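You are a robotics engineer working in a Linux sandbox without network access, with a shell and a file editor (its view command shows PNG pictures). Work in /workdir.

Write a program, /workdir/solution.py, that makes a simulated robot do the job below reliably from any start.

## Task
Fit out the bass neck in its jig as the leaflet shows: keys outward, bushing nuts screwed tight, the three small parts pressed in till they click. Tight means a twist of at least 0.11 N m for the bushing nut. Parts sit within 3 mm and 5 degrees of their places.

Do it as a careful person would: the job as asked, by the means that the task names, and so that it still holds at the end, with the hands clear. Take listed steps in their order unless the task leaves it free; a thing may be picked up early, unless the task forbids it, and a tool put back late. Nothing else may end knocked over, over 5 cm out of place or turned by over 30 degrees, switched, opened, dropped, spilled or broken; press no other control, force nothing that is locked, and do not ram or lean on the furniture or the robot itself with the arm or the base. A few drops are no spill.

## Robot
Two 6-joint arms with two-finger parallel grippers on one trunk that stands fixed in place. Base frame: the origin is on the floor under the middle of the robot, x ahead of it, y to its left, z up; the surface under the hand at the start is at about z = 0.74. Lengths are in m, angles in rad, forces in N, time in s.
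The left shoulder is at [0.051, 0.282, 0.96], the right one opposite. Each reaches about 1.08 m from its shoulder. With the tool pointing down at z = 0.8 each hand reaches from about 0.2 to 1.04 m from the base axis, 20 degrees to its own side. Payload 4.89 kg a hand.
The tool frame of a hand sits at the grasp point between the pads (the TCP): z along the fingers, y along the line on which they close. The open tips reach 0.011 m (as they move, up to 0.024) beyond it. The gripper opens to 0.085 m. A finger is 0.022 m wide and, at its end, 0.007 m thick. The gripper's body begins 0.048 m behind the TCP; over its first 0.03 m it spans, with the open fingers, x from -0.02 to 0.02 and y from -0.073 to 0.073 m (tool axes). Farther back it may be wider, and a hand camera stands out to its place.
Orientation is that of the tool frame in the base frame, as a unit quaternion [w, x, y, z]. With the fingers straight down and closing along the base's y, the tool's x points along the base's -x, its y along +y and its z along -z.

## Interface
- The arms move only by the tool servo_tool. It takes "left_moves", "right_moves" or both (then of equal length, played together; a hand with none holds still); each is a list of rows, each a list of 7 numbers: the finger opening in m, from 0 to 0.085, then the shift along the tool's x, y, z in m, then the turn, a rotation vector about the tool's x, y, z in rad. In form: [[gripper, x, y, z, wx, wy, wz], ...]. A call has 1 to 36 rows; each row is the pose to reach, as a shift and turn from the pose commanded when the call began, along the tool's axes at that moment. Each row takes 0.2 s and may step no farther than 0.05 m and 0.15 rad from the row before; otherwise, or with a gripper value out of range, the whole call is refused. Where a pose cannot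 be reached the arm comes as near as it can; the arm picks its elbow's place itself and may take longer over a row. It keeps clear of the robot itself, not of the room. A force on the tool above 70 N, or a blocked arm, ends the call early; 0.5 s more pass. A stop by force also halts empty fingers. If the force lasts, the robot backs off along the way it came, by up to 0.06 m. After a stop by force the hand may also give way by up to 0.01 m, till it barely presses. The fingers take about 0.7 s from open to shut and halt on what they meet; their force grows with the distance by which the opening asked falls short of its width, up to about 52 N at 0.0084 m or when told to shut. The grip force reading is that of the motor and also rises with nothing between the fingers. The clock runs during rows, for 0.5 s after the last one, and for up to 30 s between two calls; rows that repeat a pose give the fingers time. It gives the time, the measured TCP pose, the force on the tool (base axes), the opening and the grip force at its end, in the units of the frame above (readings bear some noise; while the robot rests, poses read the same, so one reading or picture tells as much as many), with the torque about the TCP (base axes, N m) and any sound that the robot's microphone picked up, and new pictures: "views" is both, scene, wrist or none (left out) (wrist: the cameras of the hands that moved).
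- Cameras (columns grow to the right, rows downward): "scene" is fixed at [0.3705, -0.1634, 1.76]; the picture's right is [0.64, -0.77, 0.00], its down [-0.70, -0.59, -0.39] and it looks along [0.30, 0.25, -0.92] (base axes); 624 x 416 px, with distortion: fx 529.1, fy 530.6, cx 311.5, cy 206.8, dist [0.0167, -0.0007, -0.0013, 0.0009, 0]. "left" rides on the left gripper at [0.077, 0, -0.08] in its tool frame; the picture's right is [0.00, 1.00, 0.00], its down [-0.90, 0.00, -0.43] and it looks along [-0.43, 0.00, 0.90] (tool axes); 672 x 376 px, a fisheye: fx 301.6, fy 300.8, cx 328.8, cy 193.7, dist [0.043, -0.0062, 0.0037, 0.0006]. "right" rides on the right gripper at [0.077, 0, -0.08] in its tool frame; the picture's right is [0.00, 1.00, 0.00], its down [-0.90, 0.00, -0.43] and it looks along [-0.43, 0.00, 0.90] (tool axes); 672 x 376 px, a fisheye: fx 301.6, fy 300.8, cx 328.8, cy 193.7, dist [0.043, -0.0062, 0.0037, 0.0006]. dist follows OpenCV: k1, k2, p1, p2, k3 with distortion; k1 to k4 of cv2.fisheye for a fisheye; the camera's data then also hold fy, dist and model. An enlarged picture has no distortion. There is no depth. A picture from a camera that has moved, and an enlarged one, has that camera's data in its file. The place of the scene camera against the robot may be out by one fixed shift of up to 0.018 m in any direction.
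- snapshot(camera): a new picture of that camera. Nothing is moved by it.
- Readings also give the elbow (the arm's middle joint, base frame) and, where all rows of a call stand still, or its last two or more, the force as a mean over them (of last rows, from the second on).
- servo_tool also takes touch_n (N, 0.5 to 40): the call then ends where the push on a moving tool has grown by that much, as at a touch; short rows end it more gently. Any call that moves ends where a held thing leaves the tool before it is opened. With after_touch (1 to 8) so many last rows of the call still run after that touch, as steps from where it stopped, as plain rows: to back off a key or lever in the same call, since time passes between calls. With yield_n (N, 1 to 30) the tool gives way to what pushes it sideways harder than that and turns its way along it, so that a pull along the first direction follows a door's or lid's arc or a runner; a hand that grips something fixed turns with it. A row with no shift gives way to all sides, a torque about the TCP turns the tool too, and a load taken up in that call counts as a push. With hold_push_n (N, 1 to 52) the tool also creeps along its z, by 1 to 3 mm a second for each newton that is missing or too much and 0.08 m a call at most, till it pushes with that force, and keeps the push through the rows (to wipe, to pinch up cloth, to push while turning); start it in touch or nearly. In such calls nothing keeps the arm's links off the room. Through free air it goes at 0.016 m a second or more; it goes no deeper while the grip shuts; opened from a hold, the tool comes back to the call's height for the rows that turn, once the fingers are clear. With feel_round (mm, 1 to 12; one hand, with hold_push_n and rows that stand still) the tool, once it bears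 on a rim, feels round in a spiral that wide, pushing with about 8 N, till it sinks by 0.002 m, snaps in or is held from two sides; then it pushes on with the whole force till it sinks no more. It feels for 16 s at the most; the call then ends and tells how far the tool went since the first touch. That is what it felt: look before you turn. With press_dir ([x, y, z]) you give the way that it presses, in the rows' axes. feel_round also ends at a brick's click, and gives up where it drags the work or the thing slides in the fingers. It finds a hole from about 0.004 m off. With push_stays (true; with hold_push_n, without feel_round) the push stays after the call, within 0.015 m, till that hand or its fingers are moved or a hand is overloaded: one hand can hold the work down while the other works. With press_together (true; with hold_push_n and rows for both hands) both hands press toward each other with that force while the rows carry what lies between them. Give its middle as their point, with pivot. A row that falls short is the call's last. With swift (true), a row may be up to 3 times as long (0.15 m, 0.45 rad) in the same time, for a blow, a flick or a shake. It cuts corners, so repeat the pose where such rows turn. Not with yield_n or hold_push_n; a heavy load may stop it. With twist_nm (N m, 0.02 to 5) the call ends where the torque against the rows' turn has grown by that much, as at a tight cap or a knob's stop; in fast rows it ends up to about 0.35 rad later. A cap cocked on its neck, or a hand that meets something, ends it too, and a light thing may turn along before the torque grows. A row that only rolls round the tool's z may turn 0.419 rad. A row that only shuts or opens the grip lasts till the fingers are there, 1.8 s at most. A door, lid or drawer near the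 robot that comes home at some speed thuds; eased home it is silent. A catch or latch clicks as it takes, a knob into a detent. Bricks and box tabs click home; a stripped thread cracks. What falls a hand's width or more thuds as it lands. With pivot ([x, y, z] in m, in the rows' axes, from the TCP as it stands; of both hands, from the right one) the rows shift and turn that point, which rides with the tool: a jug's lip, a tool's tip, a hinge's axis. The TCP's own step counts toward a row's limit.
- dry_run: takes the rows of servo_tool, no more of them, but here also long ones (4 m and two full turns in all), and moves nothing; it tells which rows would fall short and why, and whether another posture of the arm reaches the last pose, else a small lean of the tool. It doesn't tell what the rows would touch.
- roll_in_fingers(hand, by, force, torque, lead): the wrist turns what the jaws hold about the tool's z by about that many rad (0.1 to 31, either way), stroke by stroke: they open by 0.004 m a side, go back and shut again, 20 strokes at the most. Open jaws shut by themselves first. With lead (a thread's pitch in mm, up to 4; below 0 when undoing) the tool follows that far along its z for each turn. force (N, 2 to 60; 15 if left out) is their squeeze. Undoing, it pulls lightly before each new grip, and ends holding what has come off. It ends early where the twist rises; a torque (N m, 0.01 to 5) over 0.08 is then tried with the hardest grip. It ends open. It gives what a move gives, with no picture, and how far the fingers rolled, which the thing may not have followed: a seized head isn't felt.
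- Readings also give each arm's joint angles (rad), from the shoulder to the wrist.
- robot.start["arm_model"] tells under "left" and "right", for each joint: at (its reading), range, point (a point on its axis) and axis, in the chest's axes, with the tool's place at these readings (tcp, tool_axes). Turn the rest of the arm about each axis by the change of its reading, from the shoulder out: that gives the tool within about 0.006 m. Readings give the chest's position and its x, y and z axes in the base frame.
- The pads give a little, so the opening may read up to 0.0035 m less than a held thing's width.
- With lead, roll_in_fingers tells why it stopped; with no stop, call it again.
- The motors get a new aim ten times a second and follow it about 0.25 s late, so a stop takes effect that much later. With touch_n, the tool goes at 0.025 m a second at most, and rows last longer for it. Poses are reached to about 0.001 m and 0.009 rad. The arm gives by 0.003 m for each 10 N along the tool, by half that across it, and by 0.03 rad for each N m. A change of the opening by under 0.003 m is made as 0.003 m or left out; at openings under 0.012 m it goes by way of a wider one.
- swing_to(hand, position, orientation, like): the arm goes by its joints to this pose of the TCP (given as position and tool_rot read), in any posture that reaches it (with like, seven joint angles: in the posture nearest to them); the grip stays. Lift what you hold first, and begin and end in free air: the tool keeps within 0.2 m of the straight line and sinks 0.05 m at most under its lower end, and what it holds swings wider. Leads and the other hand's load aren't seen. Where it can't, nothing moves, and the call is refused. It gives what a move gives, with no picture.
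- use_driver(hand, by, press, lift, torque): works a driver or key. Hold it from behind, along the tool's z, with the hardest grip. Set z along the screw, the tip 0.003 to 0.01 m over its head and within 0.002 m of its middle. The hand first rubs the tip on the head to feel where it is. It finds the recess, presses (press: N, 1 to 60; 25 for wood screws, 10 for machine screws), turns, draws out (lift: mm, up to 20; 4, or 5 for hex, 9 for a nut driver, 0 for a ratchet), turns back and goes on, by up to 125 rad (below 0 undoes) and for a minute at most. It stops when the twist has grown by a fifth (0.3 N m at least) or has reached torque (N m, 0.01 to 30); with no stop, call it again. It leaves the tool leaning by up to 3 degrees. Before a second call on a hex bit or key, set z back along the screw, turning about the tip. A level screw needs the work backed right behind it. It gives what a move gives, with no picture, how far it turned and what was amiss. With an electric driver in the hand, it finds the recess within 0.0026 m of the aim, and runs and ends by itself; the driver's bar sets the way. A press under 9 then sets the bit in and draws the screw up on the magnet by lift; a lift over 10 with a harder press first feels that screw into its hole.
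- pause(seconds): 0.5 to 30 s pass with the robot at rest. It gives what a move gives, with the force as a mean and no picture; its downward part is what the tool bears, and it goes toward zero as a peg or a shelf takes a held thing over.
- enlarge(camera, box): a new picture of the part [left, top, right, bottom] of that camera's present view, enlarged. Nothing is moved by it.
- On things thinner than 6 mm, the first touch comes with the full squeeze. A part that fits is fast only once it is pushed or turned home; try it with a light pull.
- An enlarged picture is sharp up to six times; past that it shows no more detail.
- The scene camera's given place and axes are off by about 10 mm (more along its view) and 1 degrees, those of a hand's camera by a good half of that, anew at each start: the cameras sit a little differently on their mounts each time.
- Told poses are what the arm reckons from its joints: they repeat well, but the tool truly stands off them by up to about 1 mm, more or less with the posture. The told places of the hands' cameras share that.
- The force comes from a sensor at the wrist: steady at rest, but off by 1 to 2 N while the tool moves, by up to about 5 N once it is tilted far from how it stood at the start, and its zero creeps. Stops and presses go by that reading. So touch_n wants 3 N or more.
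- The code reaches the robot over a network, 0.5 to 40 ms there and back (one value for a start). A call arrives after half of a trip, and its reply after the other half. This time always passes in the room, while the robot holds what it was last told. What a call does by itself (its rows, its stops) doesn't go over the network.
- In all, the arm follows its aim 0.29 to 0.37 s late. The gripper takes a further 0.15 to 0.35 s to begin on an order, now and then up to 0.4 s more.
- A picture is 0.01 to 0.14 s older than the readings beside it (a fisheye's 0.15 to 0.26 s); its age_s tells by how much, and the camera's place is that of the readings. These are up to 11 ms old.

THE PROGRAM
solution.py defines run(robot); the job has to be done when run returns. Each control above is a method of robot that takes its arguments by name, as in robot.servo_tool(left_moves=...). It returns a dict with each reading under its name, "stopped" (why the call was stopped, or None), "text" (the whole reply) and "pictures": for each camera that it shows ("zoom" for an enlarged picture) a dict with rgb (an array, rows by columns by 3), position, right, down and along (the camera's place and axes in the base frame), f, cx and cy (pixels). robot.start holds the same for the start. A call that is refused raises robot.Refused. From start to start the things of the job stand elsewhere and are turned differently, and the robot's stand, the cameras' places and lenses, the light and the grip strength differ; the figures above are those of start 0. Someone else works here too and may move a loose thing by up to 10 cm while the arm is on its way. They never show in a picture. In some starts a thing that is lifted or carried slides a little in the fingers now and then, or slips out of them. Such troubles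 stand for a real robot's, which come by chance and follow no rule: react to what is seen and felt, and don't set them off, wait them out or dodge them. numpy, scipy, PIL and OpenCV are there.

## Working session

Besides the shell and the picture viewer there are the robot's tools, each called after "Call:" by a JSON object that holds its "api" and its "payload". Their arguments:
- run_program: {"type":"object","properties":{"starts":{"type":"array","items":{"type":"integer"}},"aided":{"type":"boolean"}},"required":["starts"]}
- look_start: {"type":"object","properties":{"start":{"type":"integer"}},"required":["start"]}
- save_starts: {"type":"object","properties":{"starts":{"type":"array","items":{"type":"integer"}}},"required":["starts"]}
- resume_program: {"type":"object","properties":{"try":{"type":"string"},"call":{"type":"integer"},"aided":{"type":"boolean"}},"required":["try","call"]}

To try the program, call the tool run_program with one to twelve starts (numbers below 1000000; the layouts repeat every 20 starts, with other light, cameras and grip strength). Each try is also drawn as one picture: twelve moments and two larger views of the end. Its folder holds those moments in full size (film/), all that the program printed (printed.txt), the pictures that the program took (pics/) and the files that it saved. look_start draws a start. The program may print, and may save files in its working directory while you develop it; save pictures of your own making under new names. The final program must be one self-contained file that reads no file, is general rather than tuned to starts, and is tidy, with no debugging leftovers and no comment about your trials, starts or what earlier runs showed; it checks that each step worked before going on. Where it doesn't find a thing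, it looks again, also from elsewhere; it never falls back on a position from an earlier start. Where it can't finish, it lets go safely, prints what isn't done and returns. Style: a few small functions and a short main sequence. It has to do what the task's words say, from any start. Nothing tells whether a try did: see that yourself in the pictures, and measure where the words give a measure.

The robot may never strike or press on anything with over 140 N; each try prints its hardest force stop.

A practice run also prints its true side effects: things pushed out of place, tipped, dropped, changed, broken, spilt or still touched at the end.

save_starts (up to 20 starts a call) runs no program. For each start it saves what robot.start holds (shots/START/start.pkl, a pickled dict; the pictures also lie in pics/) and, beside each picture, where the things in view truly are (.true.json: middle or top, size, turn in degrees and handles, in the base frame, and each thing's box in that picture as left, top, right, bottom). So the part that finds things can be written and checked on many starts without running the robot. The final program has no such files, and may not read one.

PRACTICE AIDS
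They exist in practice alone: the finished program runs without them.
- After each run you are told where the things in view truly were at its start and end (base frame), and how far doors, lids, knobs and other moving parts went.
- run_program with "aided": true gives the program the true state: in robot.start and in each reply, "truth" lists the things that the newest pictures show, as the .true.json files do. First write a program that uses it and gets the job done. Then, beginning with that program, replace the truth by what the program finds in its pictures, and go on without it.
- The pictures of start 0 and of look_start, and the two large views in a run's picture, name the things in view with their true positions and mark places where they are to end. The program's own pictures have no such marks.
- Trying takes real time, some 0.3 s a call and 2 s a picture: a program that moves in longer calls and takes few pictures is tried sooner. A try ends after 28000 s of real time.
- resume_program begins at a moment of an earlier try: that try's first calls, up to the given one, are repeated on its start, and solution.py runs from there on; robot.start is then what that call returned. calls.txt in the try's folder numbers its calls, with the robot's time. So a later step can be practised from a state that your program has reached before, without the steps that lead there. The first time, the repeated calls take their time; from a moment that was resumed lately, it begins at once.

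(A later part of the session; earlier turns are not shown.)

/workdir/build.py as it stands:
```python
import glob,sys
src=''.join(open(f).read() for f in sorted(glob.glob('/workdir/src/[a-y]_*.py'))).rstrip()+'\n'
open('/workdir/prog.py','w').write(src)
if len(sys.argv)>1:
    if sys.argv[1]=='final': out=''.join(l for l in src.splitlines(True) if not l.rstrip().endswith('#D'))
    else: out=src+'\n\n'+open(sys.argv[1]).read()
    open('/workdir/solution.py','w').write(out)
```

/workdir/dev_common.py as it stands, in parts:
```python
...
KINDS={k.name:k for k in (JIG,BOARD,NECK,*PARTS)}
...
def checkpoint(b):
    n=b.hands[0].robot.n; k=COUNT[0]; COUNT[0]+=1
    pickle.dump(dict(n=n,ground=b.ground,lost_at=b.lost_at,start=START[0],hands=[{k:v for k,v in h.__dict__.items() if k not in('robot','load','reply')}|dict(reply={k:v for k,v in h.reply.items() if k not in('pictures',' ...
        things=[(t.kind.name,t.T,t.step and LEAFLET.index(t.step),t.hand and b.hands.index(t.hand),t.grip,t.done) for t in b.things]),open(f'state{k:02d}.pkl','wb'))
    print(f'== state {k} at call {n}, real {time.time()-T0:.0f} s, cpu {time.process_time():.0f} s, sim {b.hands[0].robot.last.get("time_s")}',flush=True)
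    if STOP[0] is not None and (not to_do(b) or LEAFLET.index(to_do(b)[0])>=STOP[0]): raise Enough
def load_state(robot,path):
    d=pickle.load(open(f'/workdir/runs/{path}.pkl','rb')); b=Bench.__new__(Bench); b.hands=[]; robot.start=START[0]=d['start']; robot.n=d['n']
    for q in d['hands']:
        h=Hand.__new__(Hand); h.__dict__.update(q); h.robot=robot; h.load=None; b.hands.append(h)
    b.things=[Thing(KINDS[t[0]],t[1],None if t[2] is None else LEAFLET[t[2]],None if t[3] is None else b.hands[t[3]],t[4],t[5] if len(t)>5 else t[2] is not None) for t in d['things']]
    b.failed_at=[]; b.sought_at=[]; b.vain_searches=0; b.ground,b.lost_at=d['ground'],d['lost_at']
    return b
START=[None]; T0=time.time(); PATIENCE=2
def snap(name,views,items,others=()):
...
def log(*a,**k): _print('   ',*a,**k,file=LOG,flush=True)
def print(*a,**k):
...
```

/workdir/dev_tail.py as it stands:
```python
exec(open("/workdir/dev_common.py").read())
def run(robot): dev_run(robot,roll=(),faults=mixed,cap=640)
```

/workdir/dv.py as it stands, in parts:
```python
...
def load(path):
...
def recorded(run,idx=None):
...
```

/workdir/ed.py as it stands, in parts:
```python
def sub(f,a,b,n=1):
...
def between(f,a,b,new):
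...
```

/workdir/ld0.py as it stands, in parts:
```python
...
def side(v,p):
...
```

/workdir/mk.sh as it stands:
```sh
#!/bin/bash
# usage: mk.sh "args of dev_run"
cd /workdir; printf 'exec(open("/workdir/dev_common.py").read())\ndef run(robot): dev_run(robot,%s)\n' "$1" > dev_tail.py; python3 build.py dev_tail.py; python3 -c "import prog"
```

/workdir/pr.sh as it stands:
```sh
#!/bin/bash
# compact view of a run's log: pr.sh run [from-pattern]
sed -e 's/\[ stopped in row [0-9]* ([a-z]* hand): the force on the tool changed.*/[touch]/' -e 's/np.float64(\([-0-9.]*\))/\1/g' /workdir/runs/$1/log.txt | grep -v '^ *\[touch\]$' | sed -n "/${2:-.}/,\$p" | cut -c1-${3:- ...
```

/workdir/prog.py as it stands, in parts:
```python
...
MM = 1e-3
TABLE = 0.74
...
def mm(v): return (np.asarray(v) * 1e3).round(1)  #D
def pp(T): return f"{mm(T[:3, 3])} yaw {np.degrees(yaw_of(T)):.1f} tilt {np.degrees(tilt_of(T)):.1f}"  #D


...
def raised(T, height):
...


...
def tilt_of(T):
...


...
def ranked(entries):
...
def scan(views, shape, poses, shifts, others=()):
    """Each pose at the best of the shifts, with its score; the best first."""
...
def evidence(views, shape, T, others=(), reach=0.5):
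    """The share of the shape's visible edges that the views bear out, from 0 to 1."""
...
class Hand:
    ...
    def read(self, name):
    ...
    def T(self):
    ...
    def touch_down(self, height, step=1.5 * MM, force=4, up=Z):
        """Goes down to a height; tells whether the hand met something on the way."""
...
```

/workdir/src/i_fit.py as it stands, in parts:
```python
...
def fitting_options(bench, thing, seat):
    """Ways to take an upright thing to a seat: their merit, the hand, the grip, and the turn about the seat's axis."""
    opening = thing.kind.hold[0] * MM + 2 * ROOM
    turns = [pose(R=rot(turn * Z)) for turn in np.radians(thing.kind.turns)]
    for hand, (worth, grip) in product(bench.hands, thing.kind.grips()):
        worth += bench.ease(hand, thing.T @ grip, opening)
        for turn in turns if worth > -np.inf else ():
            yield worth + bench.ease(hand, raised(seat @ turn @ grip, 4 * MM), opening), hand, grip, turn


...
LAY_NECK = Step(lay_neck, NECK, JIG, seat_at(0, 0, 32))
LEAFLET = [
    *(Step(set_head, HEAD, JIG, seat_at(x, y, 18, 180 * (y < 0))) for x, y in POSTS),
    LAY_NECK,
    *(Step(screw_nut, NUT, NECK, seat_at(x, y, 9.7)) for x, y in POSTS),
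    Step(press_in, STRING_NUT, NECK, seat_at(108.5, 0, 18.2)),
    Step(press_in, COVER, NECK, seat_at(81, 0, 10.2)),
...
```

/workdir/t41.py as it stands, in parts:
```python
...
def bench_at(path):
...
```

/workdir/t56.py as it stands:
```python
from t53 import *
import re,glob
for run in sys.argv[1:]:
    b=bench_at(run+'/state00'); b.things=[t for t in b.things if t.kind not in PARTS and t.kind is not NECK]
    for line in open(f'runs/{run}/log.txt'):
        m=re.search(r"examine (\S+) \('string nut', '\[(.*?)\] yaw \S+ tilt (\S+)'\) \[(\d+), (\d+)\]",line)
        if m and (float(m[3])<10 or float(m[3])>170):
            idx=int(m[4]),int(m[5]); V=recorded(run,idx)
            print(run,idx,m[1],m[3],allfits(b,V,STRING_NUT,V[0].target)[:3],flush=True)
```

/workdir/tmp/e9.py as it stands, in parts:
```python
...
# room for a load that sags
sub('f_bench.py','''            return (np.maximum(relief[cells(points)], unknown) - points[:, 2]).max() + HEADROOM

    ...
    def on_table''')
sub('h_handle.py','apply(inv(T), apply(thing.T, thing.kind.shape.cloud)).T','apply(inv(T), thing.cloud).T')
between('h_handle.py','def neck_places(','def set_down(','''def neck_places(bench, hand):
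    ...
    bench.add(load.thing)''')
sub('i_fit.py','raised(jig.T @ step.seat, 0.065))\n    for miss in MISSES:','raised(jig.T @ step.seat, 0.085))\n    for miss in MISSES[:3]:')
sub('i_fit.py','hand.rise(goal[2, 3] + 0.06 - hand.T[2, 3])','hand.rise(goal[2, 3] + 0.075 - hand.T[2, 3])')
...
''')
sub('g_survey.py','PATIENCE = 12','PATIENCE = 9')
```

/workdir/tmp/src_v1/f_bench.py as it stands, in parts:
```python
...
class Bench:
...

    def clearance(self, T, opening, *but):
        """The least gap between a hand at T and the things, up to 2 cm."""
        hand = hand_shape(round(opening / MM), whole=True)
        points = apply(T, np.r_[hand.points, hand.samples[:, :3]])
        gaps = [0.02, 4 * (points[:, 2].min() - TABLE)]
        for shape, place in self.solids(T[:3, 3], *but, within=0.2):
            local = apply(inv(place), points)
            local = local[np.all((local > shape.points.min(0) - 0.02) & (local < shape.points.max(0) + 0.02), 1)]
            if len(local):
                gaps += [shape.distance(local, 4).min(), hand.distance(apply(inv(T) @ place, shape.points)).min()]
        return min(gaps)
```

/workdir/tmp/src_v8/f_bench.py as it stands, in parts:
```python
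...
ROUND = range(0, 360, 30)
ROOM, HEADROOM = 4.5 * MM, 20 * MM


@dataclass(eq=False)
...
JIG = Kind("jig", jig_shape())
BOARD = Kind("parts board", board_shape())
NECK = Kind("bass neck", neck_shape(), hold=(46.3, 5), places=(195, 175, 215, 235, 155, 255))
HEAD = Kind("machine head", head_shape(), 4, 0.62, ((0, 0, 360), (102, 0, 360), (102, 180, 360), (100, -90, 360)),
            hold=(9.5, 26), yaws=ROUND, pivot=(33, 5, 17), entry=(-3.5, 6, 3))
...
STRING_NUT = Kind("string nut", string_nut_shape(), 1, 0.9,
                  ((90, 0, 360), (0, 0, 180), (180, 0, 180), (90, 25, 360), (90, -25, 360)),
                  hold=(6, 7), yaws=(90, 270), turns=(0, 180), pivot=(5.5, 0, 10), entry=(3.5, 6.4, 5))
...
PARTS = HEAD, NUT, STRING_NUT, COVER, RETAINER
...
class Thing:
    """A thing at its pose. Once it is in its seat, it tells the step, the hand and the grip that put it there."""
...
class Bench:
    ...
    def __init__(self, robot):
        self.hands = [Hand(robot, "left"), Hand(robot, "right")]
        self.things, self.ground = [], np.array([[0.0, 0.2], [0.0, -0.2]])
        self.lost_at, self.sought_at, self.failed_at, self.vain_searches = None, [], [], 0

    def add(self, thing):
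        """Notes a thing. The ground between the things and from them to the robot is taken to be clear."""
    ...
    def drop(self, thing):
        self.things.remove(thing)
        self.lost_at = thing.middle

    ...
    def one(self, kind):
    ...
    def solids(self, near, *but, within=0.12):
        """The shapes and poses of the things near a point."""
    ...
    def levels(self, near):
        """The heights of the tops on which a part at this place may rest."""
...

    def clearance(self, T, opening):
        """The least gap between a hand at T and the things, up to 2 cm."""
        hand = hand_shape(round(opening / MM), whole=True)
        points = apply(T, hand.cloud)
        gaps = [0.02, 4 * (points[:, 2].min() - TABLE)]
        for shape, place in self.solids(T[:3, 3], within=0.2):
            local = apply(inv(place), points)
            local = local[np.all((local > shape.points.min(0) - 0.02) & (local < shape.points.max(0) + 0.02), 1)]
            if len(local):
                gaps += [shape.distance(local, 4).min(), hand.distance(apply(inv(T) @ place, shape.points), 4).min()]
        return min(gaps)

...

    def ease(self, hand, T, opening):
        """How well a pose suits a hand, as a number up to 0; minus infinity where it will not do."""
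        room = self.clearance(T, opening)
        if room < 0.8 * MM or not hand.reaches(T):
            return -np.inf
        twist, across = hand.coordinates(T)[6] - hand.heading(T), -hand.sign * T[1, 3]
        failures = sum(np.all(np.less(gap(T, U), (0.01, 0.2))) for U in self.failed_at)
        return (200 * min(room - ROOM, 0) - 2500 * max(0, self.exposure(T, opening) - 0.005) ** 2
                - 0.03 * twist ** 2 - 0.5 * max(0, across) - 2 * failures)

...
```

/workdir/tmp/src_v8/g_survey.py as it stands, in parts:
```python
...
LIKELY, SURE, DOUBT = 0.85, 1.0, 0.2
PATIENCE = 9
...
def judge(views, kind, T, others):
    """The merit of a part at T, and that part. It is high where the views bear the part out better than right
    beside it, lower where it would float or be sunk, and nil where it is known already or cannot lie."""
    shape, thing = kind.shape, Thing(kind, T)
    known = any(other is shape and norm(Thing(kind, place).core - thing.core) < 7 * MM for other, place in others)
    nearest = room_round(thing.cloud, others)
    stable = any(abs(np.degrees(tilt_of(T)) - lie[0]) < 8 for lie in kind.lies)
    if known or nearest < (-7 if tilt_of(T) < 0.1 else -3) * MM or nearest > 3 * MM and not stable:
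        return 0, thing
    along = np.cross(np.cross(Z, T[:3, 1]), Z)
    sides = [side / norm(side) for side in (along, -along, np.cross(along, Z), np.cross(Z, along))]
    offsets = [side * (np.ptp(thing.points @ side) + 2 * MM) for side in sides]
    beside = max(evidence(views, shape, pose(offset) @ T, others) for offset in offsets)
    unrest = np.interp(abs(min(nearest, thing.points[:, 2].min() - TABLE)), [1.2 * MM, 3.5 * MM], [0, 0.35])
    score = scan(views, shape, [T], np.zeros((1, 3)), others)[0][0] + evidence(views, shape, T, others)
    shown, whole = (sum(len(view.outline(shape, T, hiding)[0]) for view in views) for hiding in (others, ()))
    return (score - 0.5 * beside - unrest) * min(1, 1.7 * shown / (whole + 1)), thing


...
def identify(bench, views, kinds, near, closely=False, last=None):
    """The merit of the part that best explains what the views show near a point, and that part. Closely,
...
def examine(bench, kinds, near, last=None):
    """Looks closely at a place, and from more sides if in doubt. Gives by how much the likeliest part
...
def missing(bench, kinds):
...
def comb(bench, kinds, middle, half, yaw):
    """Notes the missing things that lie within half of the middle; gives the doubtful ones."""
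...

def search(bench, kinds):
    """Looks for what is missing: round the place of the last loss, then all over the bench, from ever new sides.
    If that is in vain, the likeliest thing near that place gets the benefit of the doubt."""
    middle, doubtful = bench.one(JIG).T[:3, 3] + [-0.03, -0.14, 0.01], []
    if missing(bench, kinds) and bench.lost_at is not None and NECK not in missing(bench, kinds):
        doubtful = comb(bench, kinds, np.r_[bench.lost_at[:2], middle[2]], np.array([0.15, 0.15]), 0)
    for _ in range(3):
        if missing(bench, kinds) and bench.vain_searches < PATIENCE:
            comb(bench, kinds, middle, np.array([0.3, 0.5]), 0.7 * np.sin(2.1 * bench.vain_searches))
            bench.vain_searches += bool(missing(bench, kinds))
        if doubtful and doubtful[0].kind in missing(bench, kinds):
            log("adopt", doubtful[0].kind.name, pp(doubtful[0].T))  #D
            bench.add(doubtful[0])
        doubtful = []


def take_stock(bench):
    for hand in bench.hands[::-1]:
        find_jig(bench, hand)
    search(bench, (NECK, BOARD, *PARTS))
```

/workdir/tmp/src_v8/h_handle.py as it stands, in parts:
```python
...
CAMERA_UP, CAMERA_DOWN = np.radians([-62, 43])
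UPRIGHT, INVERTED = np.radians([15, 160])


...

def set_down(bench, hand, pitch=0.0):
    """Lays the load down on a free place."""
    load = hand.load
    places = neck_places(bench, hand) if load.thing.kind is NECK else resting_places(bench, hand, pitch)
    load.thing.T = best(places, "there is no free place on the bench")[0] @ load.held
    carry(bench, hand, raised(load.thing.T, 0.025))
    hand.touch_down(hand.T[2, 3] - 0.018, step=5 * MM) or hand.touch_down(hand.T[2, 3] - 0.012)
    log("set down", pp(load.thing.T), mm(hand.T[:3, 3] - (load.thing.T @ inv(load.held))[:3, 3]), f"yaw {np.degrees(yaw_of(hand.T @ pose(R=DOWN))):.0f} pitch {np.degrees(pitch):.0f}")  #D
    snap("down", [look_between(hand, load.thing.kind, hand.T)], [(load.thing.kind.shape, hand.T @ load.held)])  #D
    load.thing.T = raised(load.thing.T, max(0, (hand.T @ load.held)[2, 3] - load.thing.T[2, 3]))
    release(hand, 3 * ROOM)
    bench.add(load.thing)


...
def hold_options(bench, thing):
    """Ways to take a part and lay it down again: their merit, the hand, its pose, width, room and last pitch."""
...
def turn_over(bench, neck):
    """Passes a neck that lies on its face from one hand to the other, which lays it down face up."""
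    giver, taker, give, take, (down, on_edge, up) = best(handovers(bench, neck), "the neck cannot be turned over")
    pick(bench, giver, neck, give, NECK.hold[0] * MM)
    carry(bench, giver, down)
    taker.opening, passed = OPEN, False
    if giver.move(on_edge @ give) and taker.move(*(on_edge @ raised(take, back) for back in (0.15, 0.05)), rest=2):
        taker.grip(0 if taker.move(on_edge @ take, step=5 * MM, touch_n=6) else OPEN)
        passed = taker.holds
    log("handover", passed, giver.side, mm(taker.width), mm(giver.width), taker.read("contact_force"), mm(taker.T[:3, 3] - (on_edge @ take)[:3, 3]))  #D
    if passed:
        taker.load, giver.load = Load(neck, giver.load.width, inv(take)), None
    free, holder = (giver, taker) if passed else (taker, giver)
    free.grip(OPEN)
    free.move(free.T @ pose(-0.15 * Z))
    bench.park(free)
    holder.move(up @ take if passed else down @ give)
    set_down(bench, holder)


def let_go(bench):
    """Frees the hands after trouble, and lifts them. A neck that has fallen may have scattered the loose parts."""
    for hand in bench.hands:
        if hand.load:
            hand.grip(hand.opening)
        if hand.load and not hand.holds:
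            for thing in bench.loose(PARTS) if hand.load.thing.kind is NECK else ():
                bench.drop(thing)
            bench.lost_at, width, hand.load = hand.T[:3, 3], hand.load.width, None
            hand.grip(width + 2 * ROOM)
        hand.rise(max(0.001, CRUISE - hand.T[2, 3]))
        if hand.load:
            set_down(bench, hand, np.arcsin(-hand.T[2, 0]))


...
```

View /workdir/tmp/a.png

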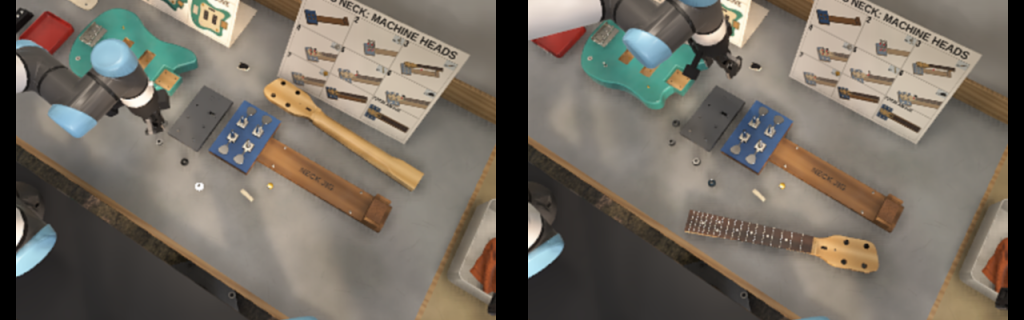

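```bash
cd /workdir && grep -h "handover" runs/0*/log.txt | cut -c1-120; cat > e40.py <<'E'
from ed import *
# 1 upright string nut
sub('h_handle.py','''UPRIGHT, INVERTED = np.radians([15, 160])
''','')
sub('f_bench.py','''ROOM, HEADROOM = 4.5 * MM, 20 * MM
''','''ROOM, HEADROOM = 4.5 * MM, 20 * MM
UPRIGHT, INVERTED = np.radians([15, 160])
''')
sub('g_survey.py','''    beside it, lower where it would float or be sunk, and nil where it is known already or cannot lie."""
''','''    beside it, lower where it would float or be sunk, and nil where it is known already or cannot lie.
    A string nut upside down shows no edge that an upright one lacks, so it has to fit clearly better."""
''')
sub('g_survey.py','''    score = scan(views, shape, [T], np.zeros((1, 3)), others)[0][0] + evidence(views, shape, T, others)
''','''    score = scan(views, shape, [T], np.zeros((1, 3)), others)[0][0] + evidence(views, shape, T, others)
    score -= 0.15 * (kind is STRING_NUT and tilt_of(T) > INVERTED)
''')
# 2 the thing itself is not in the way at its seat
sub('f_bench.py','def clearance(self, T, opening):','def clearance(self, T, opening, *but):')
sub('f_bench.py','self.solids(T[:3, 3], within=0.2)','self.solids(T[:3, 3], *but, within=0.2)')
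sub('f_bench.py','def ease(self, hand, T, opening):','def ease(self, hand, T, opening, *but):')
sub('f_bench.py','room = self.clearance(T, opening)','room = self.clearance(T, opening, *but)')
sub('i_fit.py','raised(seat @ turn @ grip, 4 * MM), opening), hand','raised(seat @ turn @ grip, 4 * MM), opening, thing), hand')
# 3 searching
sub('f_bench.py','self.vain_searches = None, [], [], 0','self.vain_searches = {}, [], [], 0')
sub('f_bench.py','self.lost_at = thing.middle','self.lost_at[thing.kind] = thing.middle')
between('g_survey.py','def search(','def take_stock','''def comb_bench(bench, kinds):
    """Looks for the missing things all over the bench, each time from a new side."""
    if missing(bench, kinds) and bench.vain_searches < PATIENCE:
        middle = bench.one(JIG).T[:3, 3] + [-0.03, -0.14, 0.01]
        comb(bench, kinds, middle, np.array([0.3, 0.5]), 0.7 * np.sin(2.1 * bench.vain_searches))
        bench.vain_searches += bool(missing(bench, kinds))


def retrace(bench, kind):
    """Looks for a part round the place where it was lost, and right there; gives the doubtful finds."""
    place = bench.lost_at[kind][:2]
    doubtful = comb(bench, [kind], np.r_[place, TABLE + 0.01], np.array([0.15, 0.15]), 0)
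    if missing(bench, [kind]):
        margin, thing = examine(bench, [kind], np.r_[place, bench.levels(place)[-1] + 8 * MM])
        doubtful += [thing] * (-DOUBT < margin <= 0)
    return doubtful


def search(bench, kinds):
    """Looks for what is missing; for the neck first, since it may cover or carry a part. If that is in vain,
    the likeliest thing near the place of the loss gets the benefit of the doubt."""
    if missing(bench, [NECK]):
        comb_bench(bench, (NECK, BOARD, *PARTS))
    doubtful = [retrace(bench, kind)[:1] for kind in missing(bench, kinds) if kind in PARTS and kind in bench.lost_at]
    comb_bench(bench, kinds)
    for thing in sum(doubtful, []):
        if missing(bench, [thing.kind]):
            log("adopt", thing.kind.name, pp(thing.T))  #D
            bench.add(thing)
    comb_bench(bench, kinds)


''')
sub('h_handle.py','''            bench.lost_at, width, hand.load = hand.T[:3, 3], hand.load.width, None
''','''            bench.lost_at[hand.load.thing.kind], width, hand.load = hand.T[:3, 3], hand.load.width, None
''')
# 4 a neck that has changed hands may hang far down
sub('h_handle.py','''def set_down(bench, hand, pitch=0.0):
    """Lays the load down on a free place."""''','''def set_down(bench, hand, pitch=0.0, above=0.025):
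    """Lays the load down on a free place, coming straight down from above."""''')
sub('h_handle.py','raised(load.thing.T, 0.025))','raised(load.thing.T, above))')
sub('h_handle.py','hand.touch_down(hand.T[2, 3] - 0.018, step=5 * MM) or','hand.touch_down(hand.T[2, 3] - above + 7 * MM, step=5 * MM) or')
sub('h_handle.py','    set_down(bench, holder)\n','    set_down(bench, holder, above=0.17)\n')
E
python3 e40.py
python3 - <<'E'
s=open('/workdir/dev_common.py').read()
s=s.replace("lost_at=b.lost_at,","lost_at={k.name:v for k,v in b.lost_at.items()},")
s=s.replace("b.ground,b.lost_at=d['ground'],d['lost_at']","b.ground=d['ground']; L=d['lost_at']\n    b.lost_at={KINDS[k]:v for k,v in L.items()} if isinstance(L,dict) else {k:L for k in PARTS if L is not None}\n    b.lost_at.update({KINDS[k]:np.array(v) for k,v in LOSTS.get(path,{}).items()})")
s=s.replace("START=[None];","LOSTS={}\nSTART=[None];")
open('/workdir/dev_common.py','w').write(s)
E
./mk.sh "" && cat > t57.py <<'E'
from t53 import *
b=bench_at('039_start64/state08'); print([(t.kind.name,mm(t.middle)) for t in b.things])
seat=b.one(JIG).T@LEAFLET[0].seat; place=Thing(HEAD,seat).middle; print(mm(place), b.levels(place[:2]))
V=recorded('039_start64',(220,221)); near=np.r_[place[:2],b.levels(place[:2])[-1]+.008]
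m,t=identify(b,V,[HEAD],near,True); print(m,t and pp(t.T),t and pp(inv(seat)@t.T))
if t: print([(round(o[0],2),o[1].side) for o in ranked(fitting_options(b,t,seat))[:3]],[(round(o[0],2),o[1].side,mm(o[3]),round(o[5],2)) for o in ranked(hold_options(b,t))[:3]])
b=bench_at('039_start74/state07'); n=b.one(NECK); print([(round(o[0],2),o[1].side,mm(o[2][:3,3])) for o in ranked(fitting_options(b,n,b.one(JIG).T@LAY_NECK.seat))[:4]])
E
python3 t57.py; python3 t56.py 039_start68 036_start38
```

```text
    handover True right 47.3 46.0 [ 4.3  1.6 -1.9] [0.6 0.2 0.1]
    handover True right 51.7 45.6 [2.2 1.  1.3] [-0.1 -0.3 -0.2]
[('jig', array([560.59, -35.51, 762.  ])), ('parts board', array([543.67, 296.14, 749.51])), ('machine head', array([513.05, 179.22, 784.5 ])), ('machine head', array([608.76, 127.06, 784.5 ])), ('machine head', array([512.96, 127.22, 784.5 ]))]
[608.85 179.06 784.5 ] [np.float64(0.758), np.float64(0.764)]
0.8422780172675417 [587.73 196.78 764.07] yaw -102.83 tilt 0.63 [-17.69   1.76   6.07] yaw -12.73 tilt 0.63
[(np.float64(-0.0), 'left'), (np.float64(-0.01), 'left'), (np.float64(-0.02), 'left')] [(np.float64(-0.0), 'left', np.float64(9.5), 0), (np.float64(-0.0), 'left', np.float64(9.5), 0), (np.float64(-0.11), 'right', np.float64(9.5), 0)]
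[(np.float64(-0.19), 'right', array([195.  ,   0.  ,  26.23])), (np.float64(-0.25), 'right', array([195.  ,   0.  ,  26.23])), (np.float64(-0.52), 'right', array([175.  ,   0.  ,  26.23])), (np.float64(-0.58), 'right', array([175.  ,   0.  ,  26.23]))]
039_start68 (299, 300) 1.33 179.9 ['0.75@91/740.0', '1.31@0/739.0', '1.18@180/739.0']
039_start68 (307, 308) 1.36 179.5 ['0.77@96/741.7', '1.35@0/739.6', '1.21@179/739.7']
039_start68 (315, 316) 1.32 179.7 ['0.66@89/740.0', '1.30@0/739.9', '1.17@180/739.8']
039_start68 (323, 324) 1.36 179.4 ['0.75@96/741.9', '1.35@0/739.9', '1.21@179/740.0']
039_start68 (331, 332) 1.33 0.2 ['0.67@92/739.9', '1.33@0/740.5', '1.17@180/740.6']
036_start38 (69, 70) 1.22 179.0 ['0.41@100/740.1', '0.93@1/738.9', '1.07@179/739.7']
036_start38 (107, 108) 1.27 179.3 ['0.31@96/739.7', '0.89@3/739.3', '1.12@179/739.7']
036_start38 (188, 189) 1.36 0.7 ['0.59@89/738.0', '1.36@1/739.8', '1.23@179/739.8']
036_start38 (210, 211) 1.33 0.4 ['0.63@95/742.6', '1.33@0/740.0', '1.22@179/740.0']
```

```bash
cd /workdir && rm -rf tmp/src_v9 && cp -r src tmp/src_v9 && ./mk.sh "roll=(),faults=mixed,cap=420"
```

```text
(no output)
```

Call:
{"api": "run_program", "payload": {"starts": [41,56], "aided": true}}

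```text
start 41: the program ran to its end; ended at 3429 s after 1603 calls; force stops 0; side effects: none; picture: runs/040_start41/film.png
truly, at the start (base frame, m): bass neck middle [0.742, -0.24, 0.752], turned -85.0 degrees; machine head middle [0.763, 0.128, 0.766], turned 165.0 degrees; machine head middle [0.475, -0.115, 0.766], turned -92.0 degrees; machine head middle [0.554, -0.455, 0.766], turned -148.0 degrees; machine head middle [0.374, -0.211, 0.766], turned 12.0 degrees; bushing nut middle [0.543, -0.026, 0.748], turned -145.0 degrees; bushing nut middle [0.631, 0.267, 0.76], turned 134.0 degrees; bushing nut middle [0.512, 0.313, 0.748], turned 36.0 degrees; bushing nut middle [0.463, 0.306, 0.748], turned -179.0 degrees; string nut middle [0.823, 0.215, 0.743], turned -65.0 degrees; truss rod cover middle [0.751, 0.208, 0.744], turned -14.0 degrees; string retainer middle [0.362, 0.329, 0.749], turned 64.0 degrees; parts board middle [0.595, 0.245, 0.749], turned -90.0 degrees; bass body middle [0.636, 0.528, 0.767], turned -90.0 degrees; bass body leaflet middle [0.924, 0.52, 0.879], turned -90.0 degrees; orange t-shirt middle [0.678, -0.676, 0.776], its own corners (two of the hem, then the upper outer ends) [[0.599, -0.68, 0.745], [0.671, -0.672, 0.745], [0.727, -0.774, 0.745], [0.623, -0.599, 0.745]], the middle of its top edge [0.762, -0.699, 0.749], 21% lying open
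truly, at the end (base frame, m): bass neck middle [0.613, -0.088, 0.785], turned -90.0 degrees; machine head middle [0.661, 0.128, 0.784], turned -90.0 degrees; machine head middle [0.564, 0.129, 0.784], turned 90.0 degrees; machine head middle [0.565, 0.077, 0.785], turned 90.0 degrees; machine head middle [0.66, 0.077, 0.784], turned -90.0 degrees; bushing nut middle [0.638, 0.128, 0.795], turned -150.0 degrees; bushing nut middle [0.587, 0.129, 0.795], turned -60.0 degrees; bushing nut middle [0.637, 0.077, 0.795], turned -60.0 degrees; bushing nut middle [0.588, 0.077, 0.795], turned 60.0 degrees; string nut middle [0.613, -0.006, 0.796], turned -90.0 degrees; truss rod cover middle [0.753, 0.21, 0.745], turned -3.0 degrees; string retainer middle [0.362, 0.329, 0.749], turned 64.0 degrees; clothes brush middle [0.365, -0.725, 0.818], turned -82.0 degrees; sticker roll middle [0.455, -0.74, 0.814], turned -90.0 degrees; folded orange t-shirt middle [0.407, -0.727, 0.792], turned -90.0 degrees; folded orange t-shirt middle [0.42, -0.728, 0.771], turned -89.0 degrees
Trouble: the machine head has slipped out
PRACTICE DROP of bass neck at [ 629.6 -112.   885.4]
Trouble: the bass neck has slipped out
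Trouble: the jig is not ready for the neck
PRACTICE DROP of bushing nut at [638.3 140.1 865.9]
Trouble: the bushing nut has slipped out
PRACTICE DROP of bushing nut at [482.7 208.8 805.8]
Trouble: the bushing nut has slipped out
PRACTICE DROP of string nut at [750.7 211.6 800.5]
Trouble: the string nut has slipped out
Trouble: the truss rod cover is not where it was
Trouble: can't multiply sequence by non-int of type 'numpy.bool'
Trouble: can't multiply sequence by non-int of type 'numpy.bool'
Trouble: can't multiply sequence by non-int of type 'numpy.bool'
RESULT left: [10, 11] real 3058 s

start 56: the program ran to its end; ended at 2132 s after 1173 calls; force stops 0; side effects: none; picture: runs/040_start56/film.png
truly, at the start (base frame, m): bass neck middle [0.697, -0.155, 0.752], turned -92.0 degrees; machine head middle [0.393, 0.133, 0.766], turned 93.0 degrees; machine head middle [0.403, -0.001, 0.766], turned -158.0 degrees; machine head middle [0.375, -0.24, 0.766], turned 93.0 degrees; machine head middle [0.317, -0.047, 0.766], turned 61.0 degrees; bushing nut middle [0.645, 0.28, 0.748], turned -3.0 degrees; bushing nut middle [0.635, 0.414, 0.748], turned 121.0 degrees; bushing nut middle [0.413, 0.198, 0.748], turned 174.0 degrees; bushing nut middle [0.472, 0.067, 0.748], turned 23.0 degrees; string nut middle [0.71, 0.197, 0.743], turned -74.0 degrees; truss rod cover middle [0.444, 0.371, 0.744], turned -121.0 degrees; string retainer middle [0.369, 0.381, 0.749], turned 138.0 degrees; parts board middle [0.658, 0.345, 0.749], turned -90.0 degrees; bass neck leaflet middle [0.878, -0.043, 0.879], turned -85.0 degrees
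truly, at the end (base frame, m): bass neck middle [0.563, 0.013, 0.785], turned -90.0 degrees; machine head middle [0.611, 0.228, 0.784], turned -90.0 degrees; machine head middle [0.515, 0.228, 0.784], turned 90.0 degrees; machine head middle [0.515, 0.176, 0.784], turned 90.0 degrees; machine head middle [0.611, 0.176, 0.784], turned -90.0 degrees; bushing nut middle [0.588, 0.228, 0.795], turned -90.0 degrees; bushing nut middle [0.588, 0.176, 0.795], turned 30.0 degrees; bushing nut middle [0.538, 0.176, 0.795], turned -90.0 degrees; bushing nut middle [0.538, 0.228, 0.795], turned 29.0 degrees; string nut middle [0.562, 0.094, 0.796], turned -90.0 degrees; truss rod cover middle [0.562, 0.122, 0.786], turned -90.0 degrees; string retainer middle [0.562, 0.151, 0.789], turned 101.0 degrees; sticker roll middle [0.405, -0.64, 0.814], turned -90.0 degrees; clothes brush middle [0.315, -0.625, 0.818], turned -82.0 degrees; folded orange t-shirt middle [0.357, -0.627, 0.792], turned -90.0 degrees; folded orange t-shirt middle [0.37, -0.628, 0.771], turned -89.0 degrees
PRACTICE DROP of machine head at [536.9 230.4 829.4]
Trouble: the machine head has slipped out
PRACTICE DROP of bass neck at [ 659.6 -113.4  840. ]
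Trouble: the bass neck has slipped out
PRACTICE DROP of bushing nut at [499.3 220.5 866.1]
Trouble: the bushing nut has slipped out
PRACTICE DROP of bushing nut at [387.4 201.8 799.8]
Trouble: the bushing nut has slipped out
PRACTICE DROP of string nut at [426.7  39.1 786.3]
Trouble: the string nut has slipped out
RESULT left: [] real 1917 s
```

```bash
cd /workdir && ./pr.sh 040_start41 "step 4" 170 | grep -v -E "spot 0\.[5-7]|sight|base|rim|down " | head -190
```

```text
-- step 4 bass neck
    head 0.54 [-0.3  0.2 -0.5] yaw 0.2 tilt 0.6 [124, 125]
    head 0.52 [-0.  -0.4 -0.5] yaw -0.0 tilt 0.5 [124, 125]
    head 0.58 [-0.6 -0.5  0.7] yaw -0.9 tilt 0.3 [124, 125]
    head 0.53 [-0.1  0.1  0.2] yaw -0.4 tilt 0.4 [124, 125]
    neck 0.85 [726.3 -51.5 741. ] yaw -84.9 tilt 0.7 [126, 127, 128]
    merit -0.19 of 12
    pick right bass neck 129 e 0.77 [ 0.2 -0.2 -0. ] yaw 95
      grip 46.4 of 46.3 38.4 [ 0.1  0.3 -0.2] [-0.3  0.1 -0.2]
PRACTICE DROP of bass neck at [ 629.6 -112.   885.4]
Trouble: the bass neck has slipped out
== state 6 at call 466, real 859 s, cpu 139 s, sim 958.3
    
-- step 4 bass neck
    survey 28 [130]
    big bass neck 0.17 [904.4  71.2 740. ] yaw 88.1 tilt 0.0
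      aslant 0.015 0.20 [881.1  86.9 768. ] yaw 86.9 tilt 9.8
      aslant 0.015 0.29 [883.9 434.8 801.4] yaw -88.5 tilt 2.9
      aslant 0.015 0.52 [849.8 190.1 760.4] yaw -93.6 tilt 172.3
      aslant 0.015 0.45 [ 860.8 -213.4  774.9] yaw 66.9 tilt 170.2
      aslant 0.04 0.88 [627.8  83.1 812.3] yaw -90.8 tilt 3.8
    spot 1.20 0.50 string retainer [363.9 328.5 739.8] yaw 6.3 tilt 2.8
    examine 1.44 ('string retainer', '[362.7 328.2 740.7] yaw -178.4 tilt 1.0') [158, 159]
    spot 0.80 0.45 bushing nut [463.7 304.9 740.8] yaw 52.3 tilt 2.3
    spot 1.17 0.42 bushing nut [632.7 266.1 752.8] yaw 11.6 tilt 2.6
    examine 1.17 ('bushing nut', '[632.6 267.1 752.8] yaw -165.9 tilt 2.1') [160, 161]
    spot 0.98 0.41 bushing nut [545.1 -26.7 740.4] yaw 34.9 tilt 2.9
    examine 1.13 ('bushing nut', '[544.7 -26.8 741. ] yaw -144.5 tilt 1.5') [162, 163]
    spot 1.15 0.32 truss rod cover [752.7 207.6 739.8] yaw -15.2 tilt 4.1
    examine 1.31 ('truss rod cover', '[753.  207.4 740.1] yaw -13.7 tilt 0.8') [164, 165]
    spot 1.08 0.18 bushing nut [513.6 312.5 740.4] yaw 36.5 tilt 1.0
    examine 1.08 ('bushing nut', '[513.7 312.4 740.9] yaw -143.8 tilt 1.2') [166, 167]
    spot 1.00 0.30 string nut [821.8 219.1 744.2] yaw -63.9 tilt 93.6
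    examine 1.26 ('string nut', '[827.2 209.5 742.8] yaw 114.6 tilt 86.1') [168, 169]
    spot 0.81 0.04 bushing nut [ 930.1 -522.9  752.1] yaw 60.7 tilt 102.0
    examine 1.19 ('bushing nut', '[464.5 305.4 740.4] yaw -119.6 tilt 0.2') [170, 171]
    head 0.61 [ 0.5  0.3 -0. ] yaw 0.7 tilt 1.9 [172, 173]
    head 0.54 [ 0.1 -0.4 -0.4] yaw 0.3 tilt 0.7 [172, 173]
    head 0.00 [0. 0. 0.] yaw -0.0 tilt 0.0 [172, 173]
    head 0.51 [0.2 0.  0.6] yaw -0.7 tilt 0.4 [172, 173]
    neck 0.81 [628.1  83.  812.1] yaw -90.8 tilt 3.7 [174, 175, 176]
    merit -0.17 of 24
    pick right bass neck 177 e 0.77 [ 0.3  0.1 -0. ] yaw 89
      grip 46.4 of 46.3 38.4 [ 0.4  0.1 -0.1] [ 0.3 -0.3  0.5]
    merit 1.77 of 227
Trouble: the jig is not ready for the neck
== state 7 at call 602, real 1238 s, cpu 296 s, sim 1284.5
    
-- step 2 machine head
    neck 0.85 [372.7 191.  741.1] yaw -89.7 tilt 0.8 [179, 180, 181]
    merit -0.14 of 24
    pick right bass neck 182 e 0.74 [ 0.1 -0.1 -0. ] yaw 90
      grip 46.4 of 46.3 37.9 [ 0.3  0.5 -0.2] [-0.1  0.3 -0.5]
    merit 1.77 of 230
    survey 4 [184]
    spot 0.87 0.19 machine head [638.3  75.5 758.2] yaw -89.7 tilt 0.8
    examine 1.05 ('machine head', '[638.   75.9 758.8] yaw -90.5 tilt 0.2') [188, 189]
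    examine 1.07 ('machine head', '[637.8  75.9 759.1] yaw -90.1 tilt 0.3') [190, 191]
    merit -0.00 of 22
    pick left machine head 192 e 0.58 [ 0.1 -0.2 -0. ] yaw -30
      grip 9.2 of 9.5 38.4 [ 0.6 -0.9  0.3] [ 0.4 -0.1 -0.2]
    in [ 0.2 -0.2 -0.1] [-0.4 -0.3  7. ]
    inspect 197 [ 0.4  0.4 -1.1] yaw 0.2 tilt 0.3 aside -0.1 0.59
== state 8 at call 702, real 1392 s, cpu 320 s, sim None
    
-- step 4 bass neck
    head 0.51 [-0.2  0.1 -0.1] yaw 0.3 tilt 0.6 [199, 200]
    head 0.50 [-0.  -0.4 -0.7] yaw -0.1 tilt 0.5 [199, 200]
    head 0.51 [-0.1 -0.   0.2] yaw -0.3 tilt 0.5 [199, 200]
    head 0.57 [-0.3 -0.2  0.8] yaw 0.3 tilt 0.3 [199, 200]
    neck 0.83 [372.  191.9 740.7] yaw -89.7 tilt 0.8 [201, 202, 203]
    merit -0.14 of 24
    pick right bass neck 204 e 0.77 [-0.2  0.2 -0. ] yaw 90
      grip 46.4 of 46.3 38.4 [ 0.8 -0.6 -0.5] [-0.  -0.2 -0.5]
      load [ 0.7  0.2 -4.3] [-0.01  0.09 -0.01]
    neck in [ 0.3 -0.3  1.1] [ 0.4  0.2 -2.8] [ 0.    0.08 -0.04]
    neck 0.79 [614.6 101.9 772. ] yaw -90.1 tilt 0.9 [209, 210, 211]
    head 0.55 [-0.9  0.   0.8] yaw -0.8 tilt 0.6 [212, 213]
    head 0.57 [-0.4 -0.3 -0.1] yaw -0.5 tilt 0.5 [212, 213]
    head 0.48 [-1.  -0.1 -0.1] yaw -1.6 tilt 1.3 [212, 213]
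    head 0.57 [-0.2  0.   0.8] yaw 0.6 tilt 0.3 [212, 213]
== state 9 at call 769, real 1491 s, cpu 324 s, sim None
    
-- step 5 bushing nut
    examine 1.20 ('bushing nut', '[632.7 266.8 752.5] yaw -166.2 tilt 2.2') [214, 215]
    merit -0.01 of 127
    pick left bushing nut 216 e 0.73 [ 0.2 -0.2 -0. ] yaw -16
      grip 16.1 of 16.0 38.9 [ 0.5 -0.4  0.2] [ 0.3 -1.   0. ]
PRACTICE DROP of bushing nut at [638.3 140.1 865.9]
Trouble: the bushing nut has slipped out
== state 10 at call 800, real 1529 s, cpu 327 s, sim 1636.7
    
-- step 5 bushing nut
    survey 4 [217]
    spot 1.04 0.40 bushing nut [650.2 235.1 767. ] yaw 30.5 tilt 176.0
    examine 1.18 ('bushing nut', '[650.8 235.6 767.4] yaw 28.4 tilt 178.3') [221, 222]
    examine 1.17 ('bushing nut', '[651.1 235.5 767. ] yaw -9.2 tilt 178.1') [223, 224]
    merit 2.15 of 12
    pick left bushing nut 225 e 0.57 [ 0.1  0.3 -0. ] yaw -1
      grip 20.4 of 21.9 18.2 [-0.4 -1.6 -0.4] [-0.2  0.3  0.9]
    merit 4.18 of 75
PRACTICE DROP of bushing nut at [482.7 208.8 805.8]
Trouble: the bushing nut has slipped out
== state 11 at call 839, real 1592 s, cpu 333 s, sim 1707.8
    
-- step 5 bushing nut
    survey 4 [226]
    spot 1.00 0.51 bushing nut [460.7 207.8 754.6] yaw -143.7 tilt 174.6
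    examine 1.10 ('bushing nut', '[461.7 207.9 754.4] yaw 160.5 tilt 178.2') [230, 231]
    examine 1.14 ('bushing nut', '[545.  -26.7 740.8] yaw -144.9 tilt 1.9') [232, 233]
    merit -0.03 of 92
    pick left bushing nut 234 e 0.77 [-0.2 -0.  -0. ] yaw 5
      grip 16.1 of 16.0 38.3 [ 0.9 -0.6  0.6] [0.1 0.4 0.1]
    in [ 0.3 -0.2  5.1] [-1.6 -0.3  7.2]
    inspect 239 [ 0.4 -0.2  6.3] yaw 0.4 tilt 1.9 aside -0.1 0.77
== state 12 at call 892, real 1676 s, cpu 341 s, sim None
    
-- step 6 bushing nut
    examine 1.18 ('bushing nut', '[461.6 208.  755.3] yaw 15.2 tilt 178.3') [241, 242]
    merit 2.36 of 38
    pick left bushing nut 243 e 0.57 [ 0.3 -0.2  0. ] yaw -13
      grip 20.4 of 21.9 18.3 [ 0.1 -2.8 -0.6] [-0.  -1.   0.1]
    merit 4.34 of 76
    examine 0.85 ('bushing nut', '[431.5 201.9 751.9] yaw 156.9 tilt 99.5') [245, 246]
      more 0.86 ('bushing nut', '[431.4 201.8 751.9] yaw 157.4 tilt 98.7') [245, 246, 247, 248]
    merit 3.74 of 2
    pick left bushing nut 249 e 0.69 [-0.5  0.  -0. ] yaw -0
      grip 20.4 of 21.7 18.4 [-0.3 -2.2 -0.5] [-0.2 -0.3 -0.4]
    merit 4.35 of 73
    examine 1.15 ('bushing nut', '[424.5 201.4 740.2] yaw -22.0 tilt 0.5') [251, 252]
    merit -0.01 of 138
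    pick left bushing nut 253 e 0.74 [ 0.6  0.2 -0. ] yaw 8
      grip 16.1 of 16.0 38.9 [ 0.5 -0.7  2.3] [0.4 0.1 0.1]
    in [-0.5  0.   5.2] [-1.1 -0.4  7.8]
    inspect 258 [-0.6 -0.4  5.4] yaw -0.2 tilt 0.3 aside -0.1 0.74
== state 13 at call 987, real 1845 s, cpu 359 s, sim None
    
-- step 7 bushing nut
    examine 1.12 ('bushing nut', '[513.8 312.3 740.6] yaw 36.9 tilt 1.7') [260, 261]
    merit -0.11 of 56
    pick left bushing nut 262 e 0.83 [-0.2  0.2 -0. ] yaw 90
      grip 18.4 of 18.4 38.8 [ 0.7 -0.4  0. ] [-0.3  0.1 -0.3]
    merit 4.25 of 89
    examine 1.17 ('bushing nut', '[424.3 203.1 740.6] yaw 6.3 tilt 1.5') [264, 265]
    merit -0.00 of 110
    pick left bushing nut 266 e 0.69 [-0.  -0.2 -0. ] yaw -24
      grip 16.1 of 16.0 38.9 [ 0.9 -0.7 -0.1] [ 0.2 -0.1  0.7]
    in [-0.2 -0.1  5.1] [-1.1 -0.2  8.8]
    inspect 271 [-0.4  0.2  5.8] yaw 0.1 tilt 2.0 aside -0.1 0.72
== state 14 at call 1050, real 1946 s, cpu 367 s, sim None
    
-- step 8 bushing nut
    examine 1.23 ('bushing nut', '[464.9 305.5 740.1] yaw 60.9 tilt 1.0') [273, 274]
    merit -0.07 of 132
    pick left bushing nut 275 e 0.76 [-0.2  0.3  0. ] yaw 91
      grip 16.1 of 16.0 38.3 [ 0.5 -0.7  0.1] [-0.3 -0.4  0.4]
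    in [-0.2 -0.4  5.2] [-1.1  0.   7.7]
    inspect 280 [-0.1 -0.3  5.2] yaw -0.6 tilt 1.2 aside -0.2 0.71
== state 15 at call 1091, real 2008 s, cpu 370 s, sim None
    
-- step 9 string nut
    examine 1.27 ('string nut', '[827.  209.5 742.9] yaw 114.3 tilt 85.2') [282, 283]
    merit -0.32 of 70
    pick left string nut 284 e 0.89 [-0.  -0.1 -0. ] yaw 30
      grip 11.2 of 13.1 38.6 [ 0.4 -0.9  0.8] [-0.2  0.2  0.7]
    merit 3.99 of 89
PRACTICE DROP of string nut at [750.7 211.6 800.5]
Trouble: the string nut has slipped out
== state 16 at call 1120, real 2044 s, cpu 374 s, sim 2191.2
    
-- step 9 string nut
    survey 4 [285]
    spot 0.80 0.40 string nut [948.6 117.4 752. ] yaw 48.4 tilt 93.2
    spot 1.00 0.36 string nut [748.7 226.2 750.5] yaw -71.8 tilt 87.4
    examine 1.06 ('string nut', '[755.4 217.9 752.1] yaw 147.4 tilt 104.7') [289, 290]
      more 1.04 ('string nut', '[749.  225.5 749.3] yaw -67.1 tilt 89.8') [289, 290, 291, 292]
    examine 1.30 ('string nut', '[748.8 225.5 747.4] yaw -63.6 tilt 76.7') [293, 294]
    merit -0.06 of 4
    pick left string nut 295 e 0.80 [ 0.  -0.3  0. ] yaw -52
      grip 43.2 of 42.9 38.4 [ 0.4 -1.2  2.9] [-0.   0.4  1.1]
    merit 2.07 of 89
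    examine 1.34 ('string nut', '[417.7 251.2 743.4] yaw -2.7 tilt 87.8') [297, 298]
    merit 3.40 of 2
    pick right string nut 299 e 0.79 [ 0.1 -0.1 -0. ] yaw 178
      grip 42.8 of 42.8 21.9 [ 0.7 -1.3  4.2] [ 0.3  0.1 -0.5]
    merit 4.22 of 33
    examine 1.31 ('string nut', '[424.8 201.6 740.3] yaw -0.2 tilt 1.0') [301, 302]
    merit -0.06 of 8
    pick left string nut 303 e 0.91 [ 0. -0.  0.] yaw -90
      grip 6.0 of 6.0 37.5 [ 0.8 -0.3  0. ] [-0.   0.4  0.3]
```

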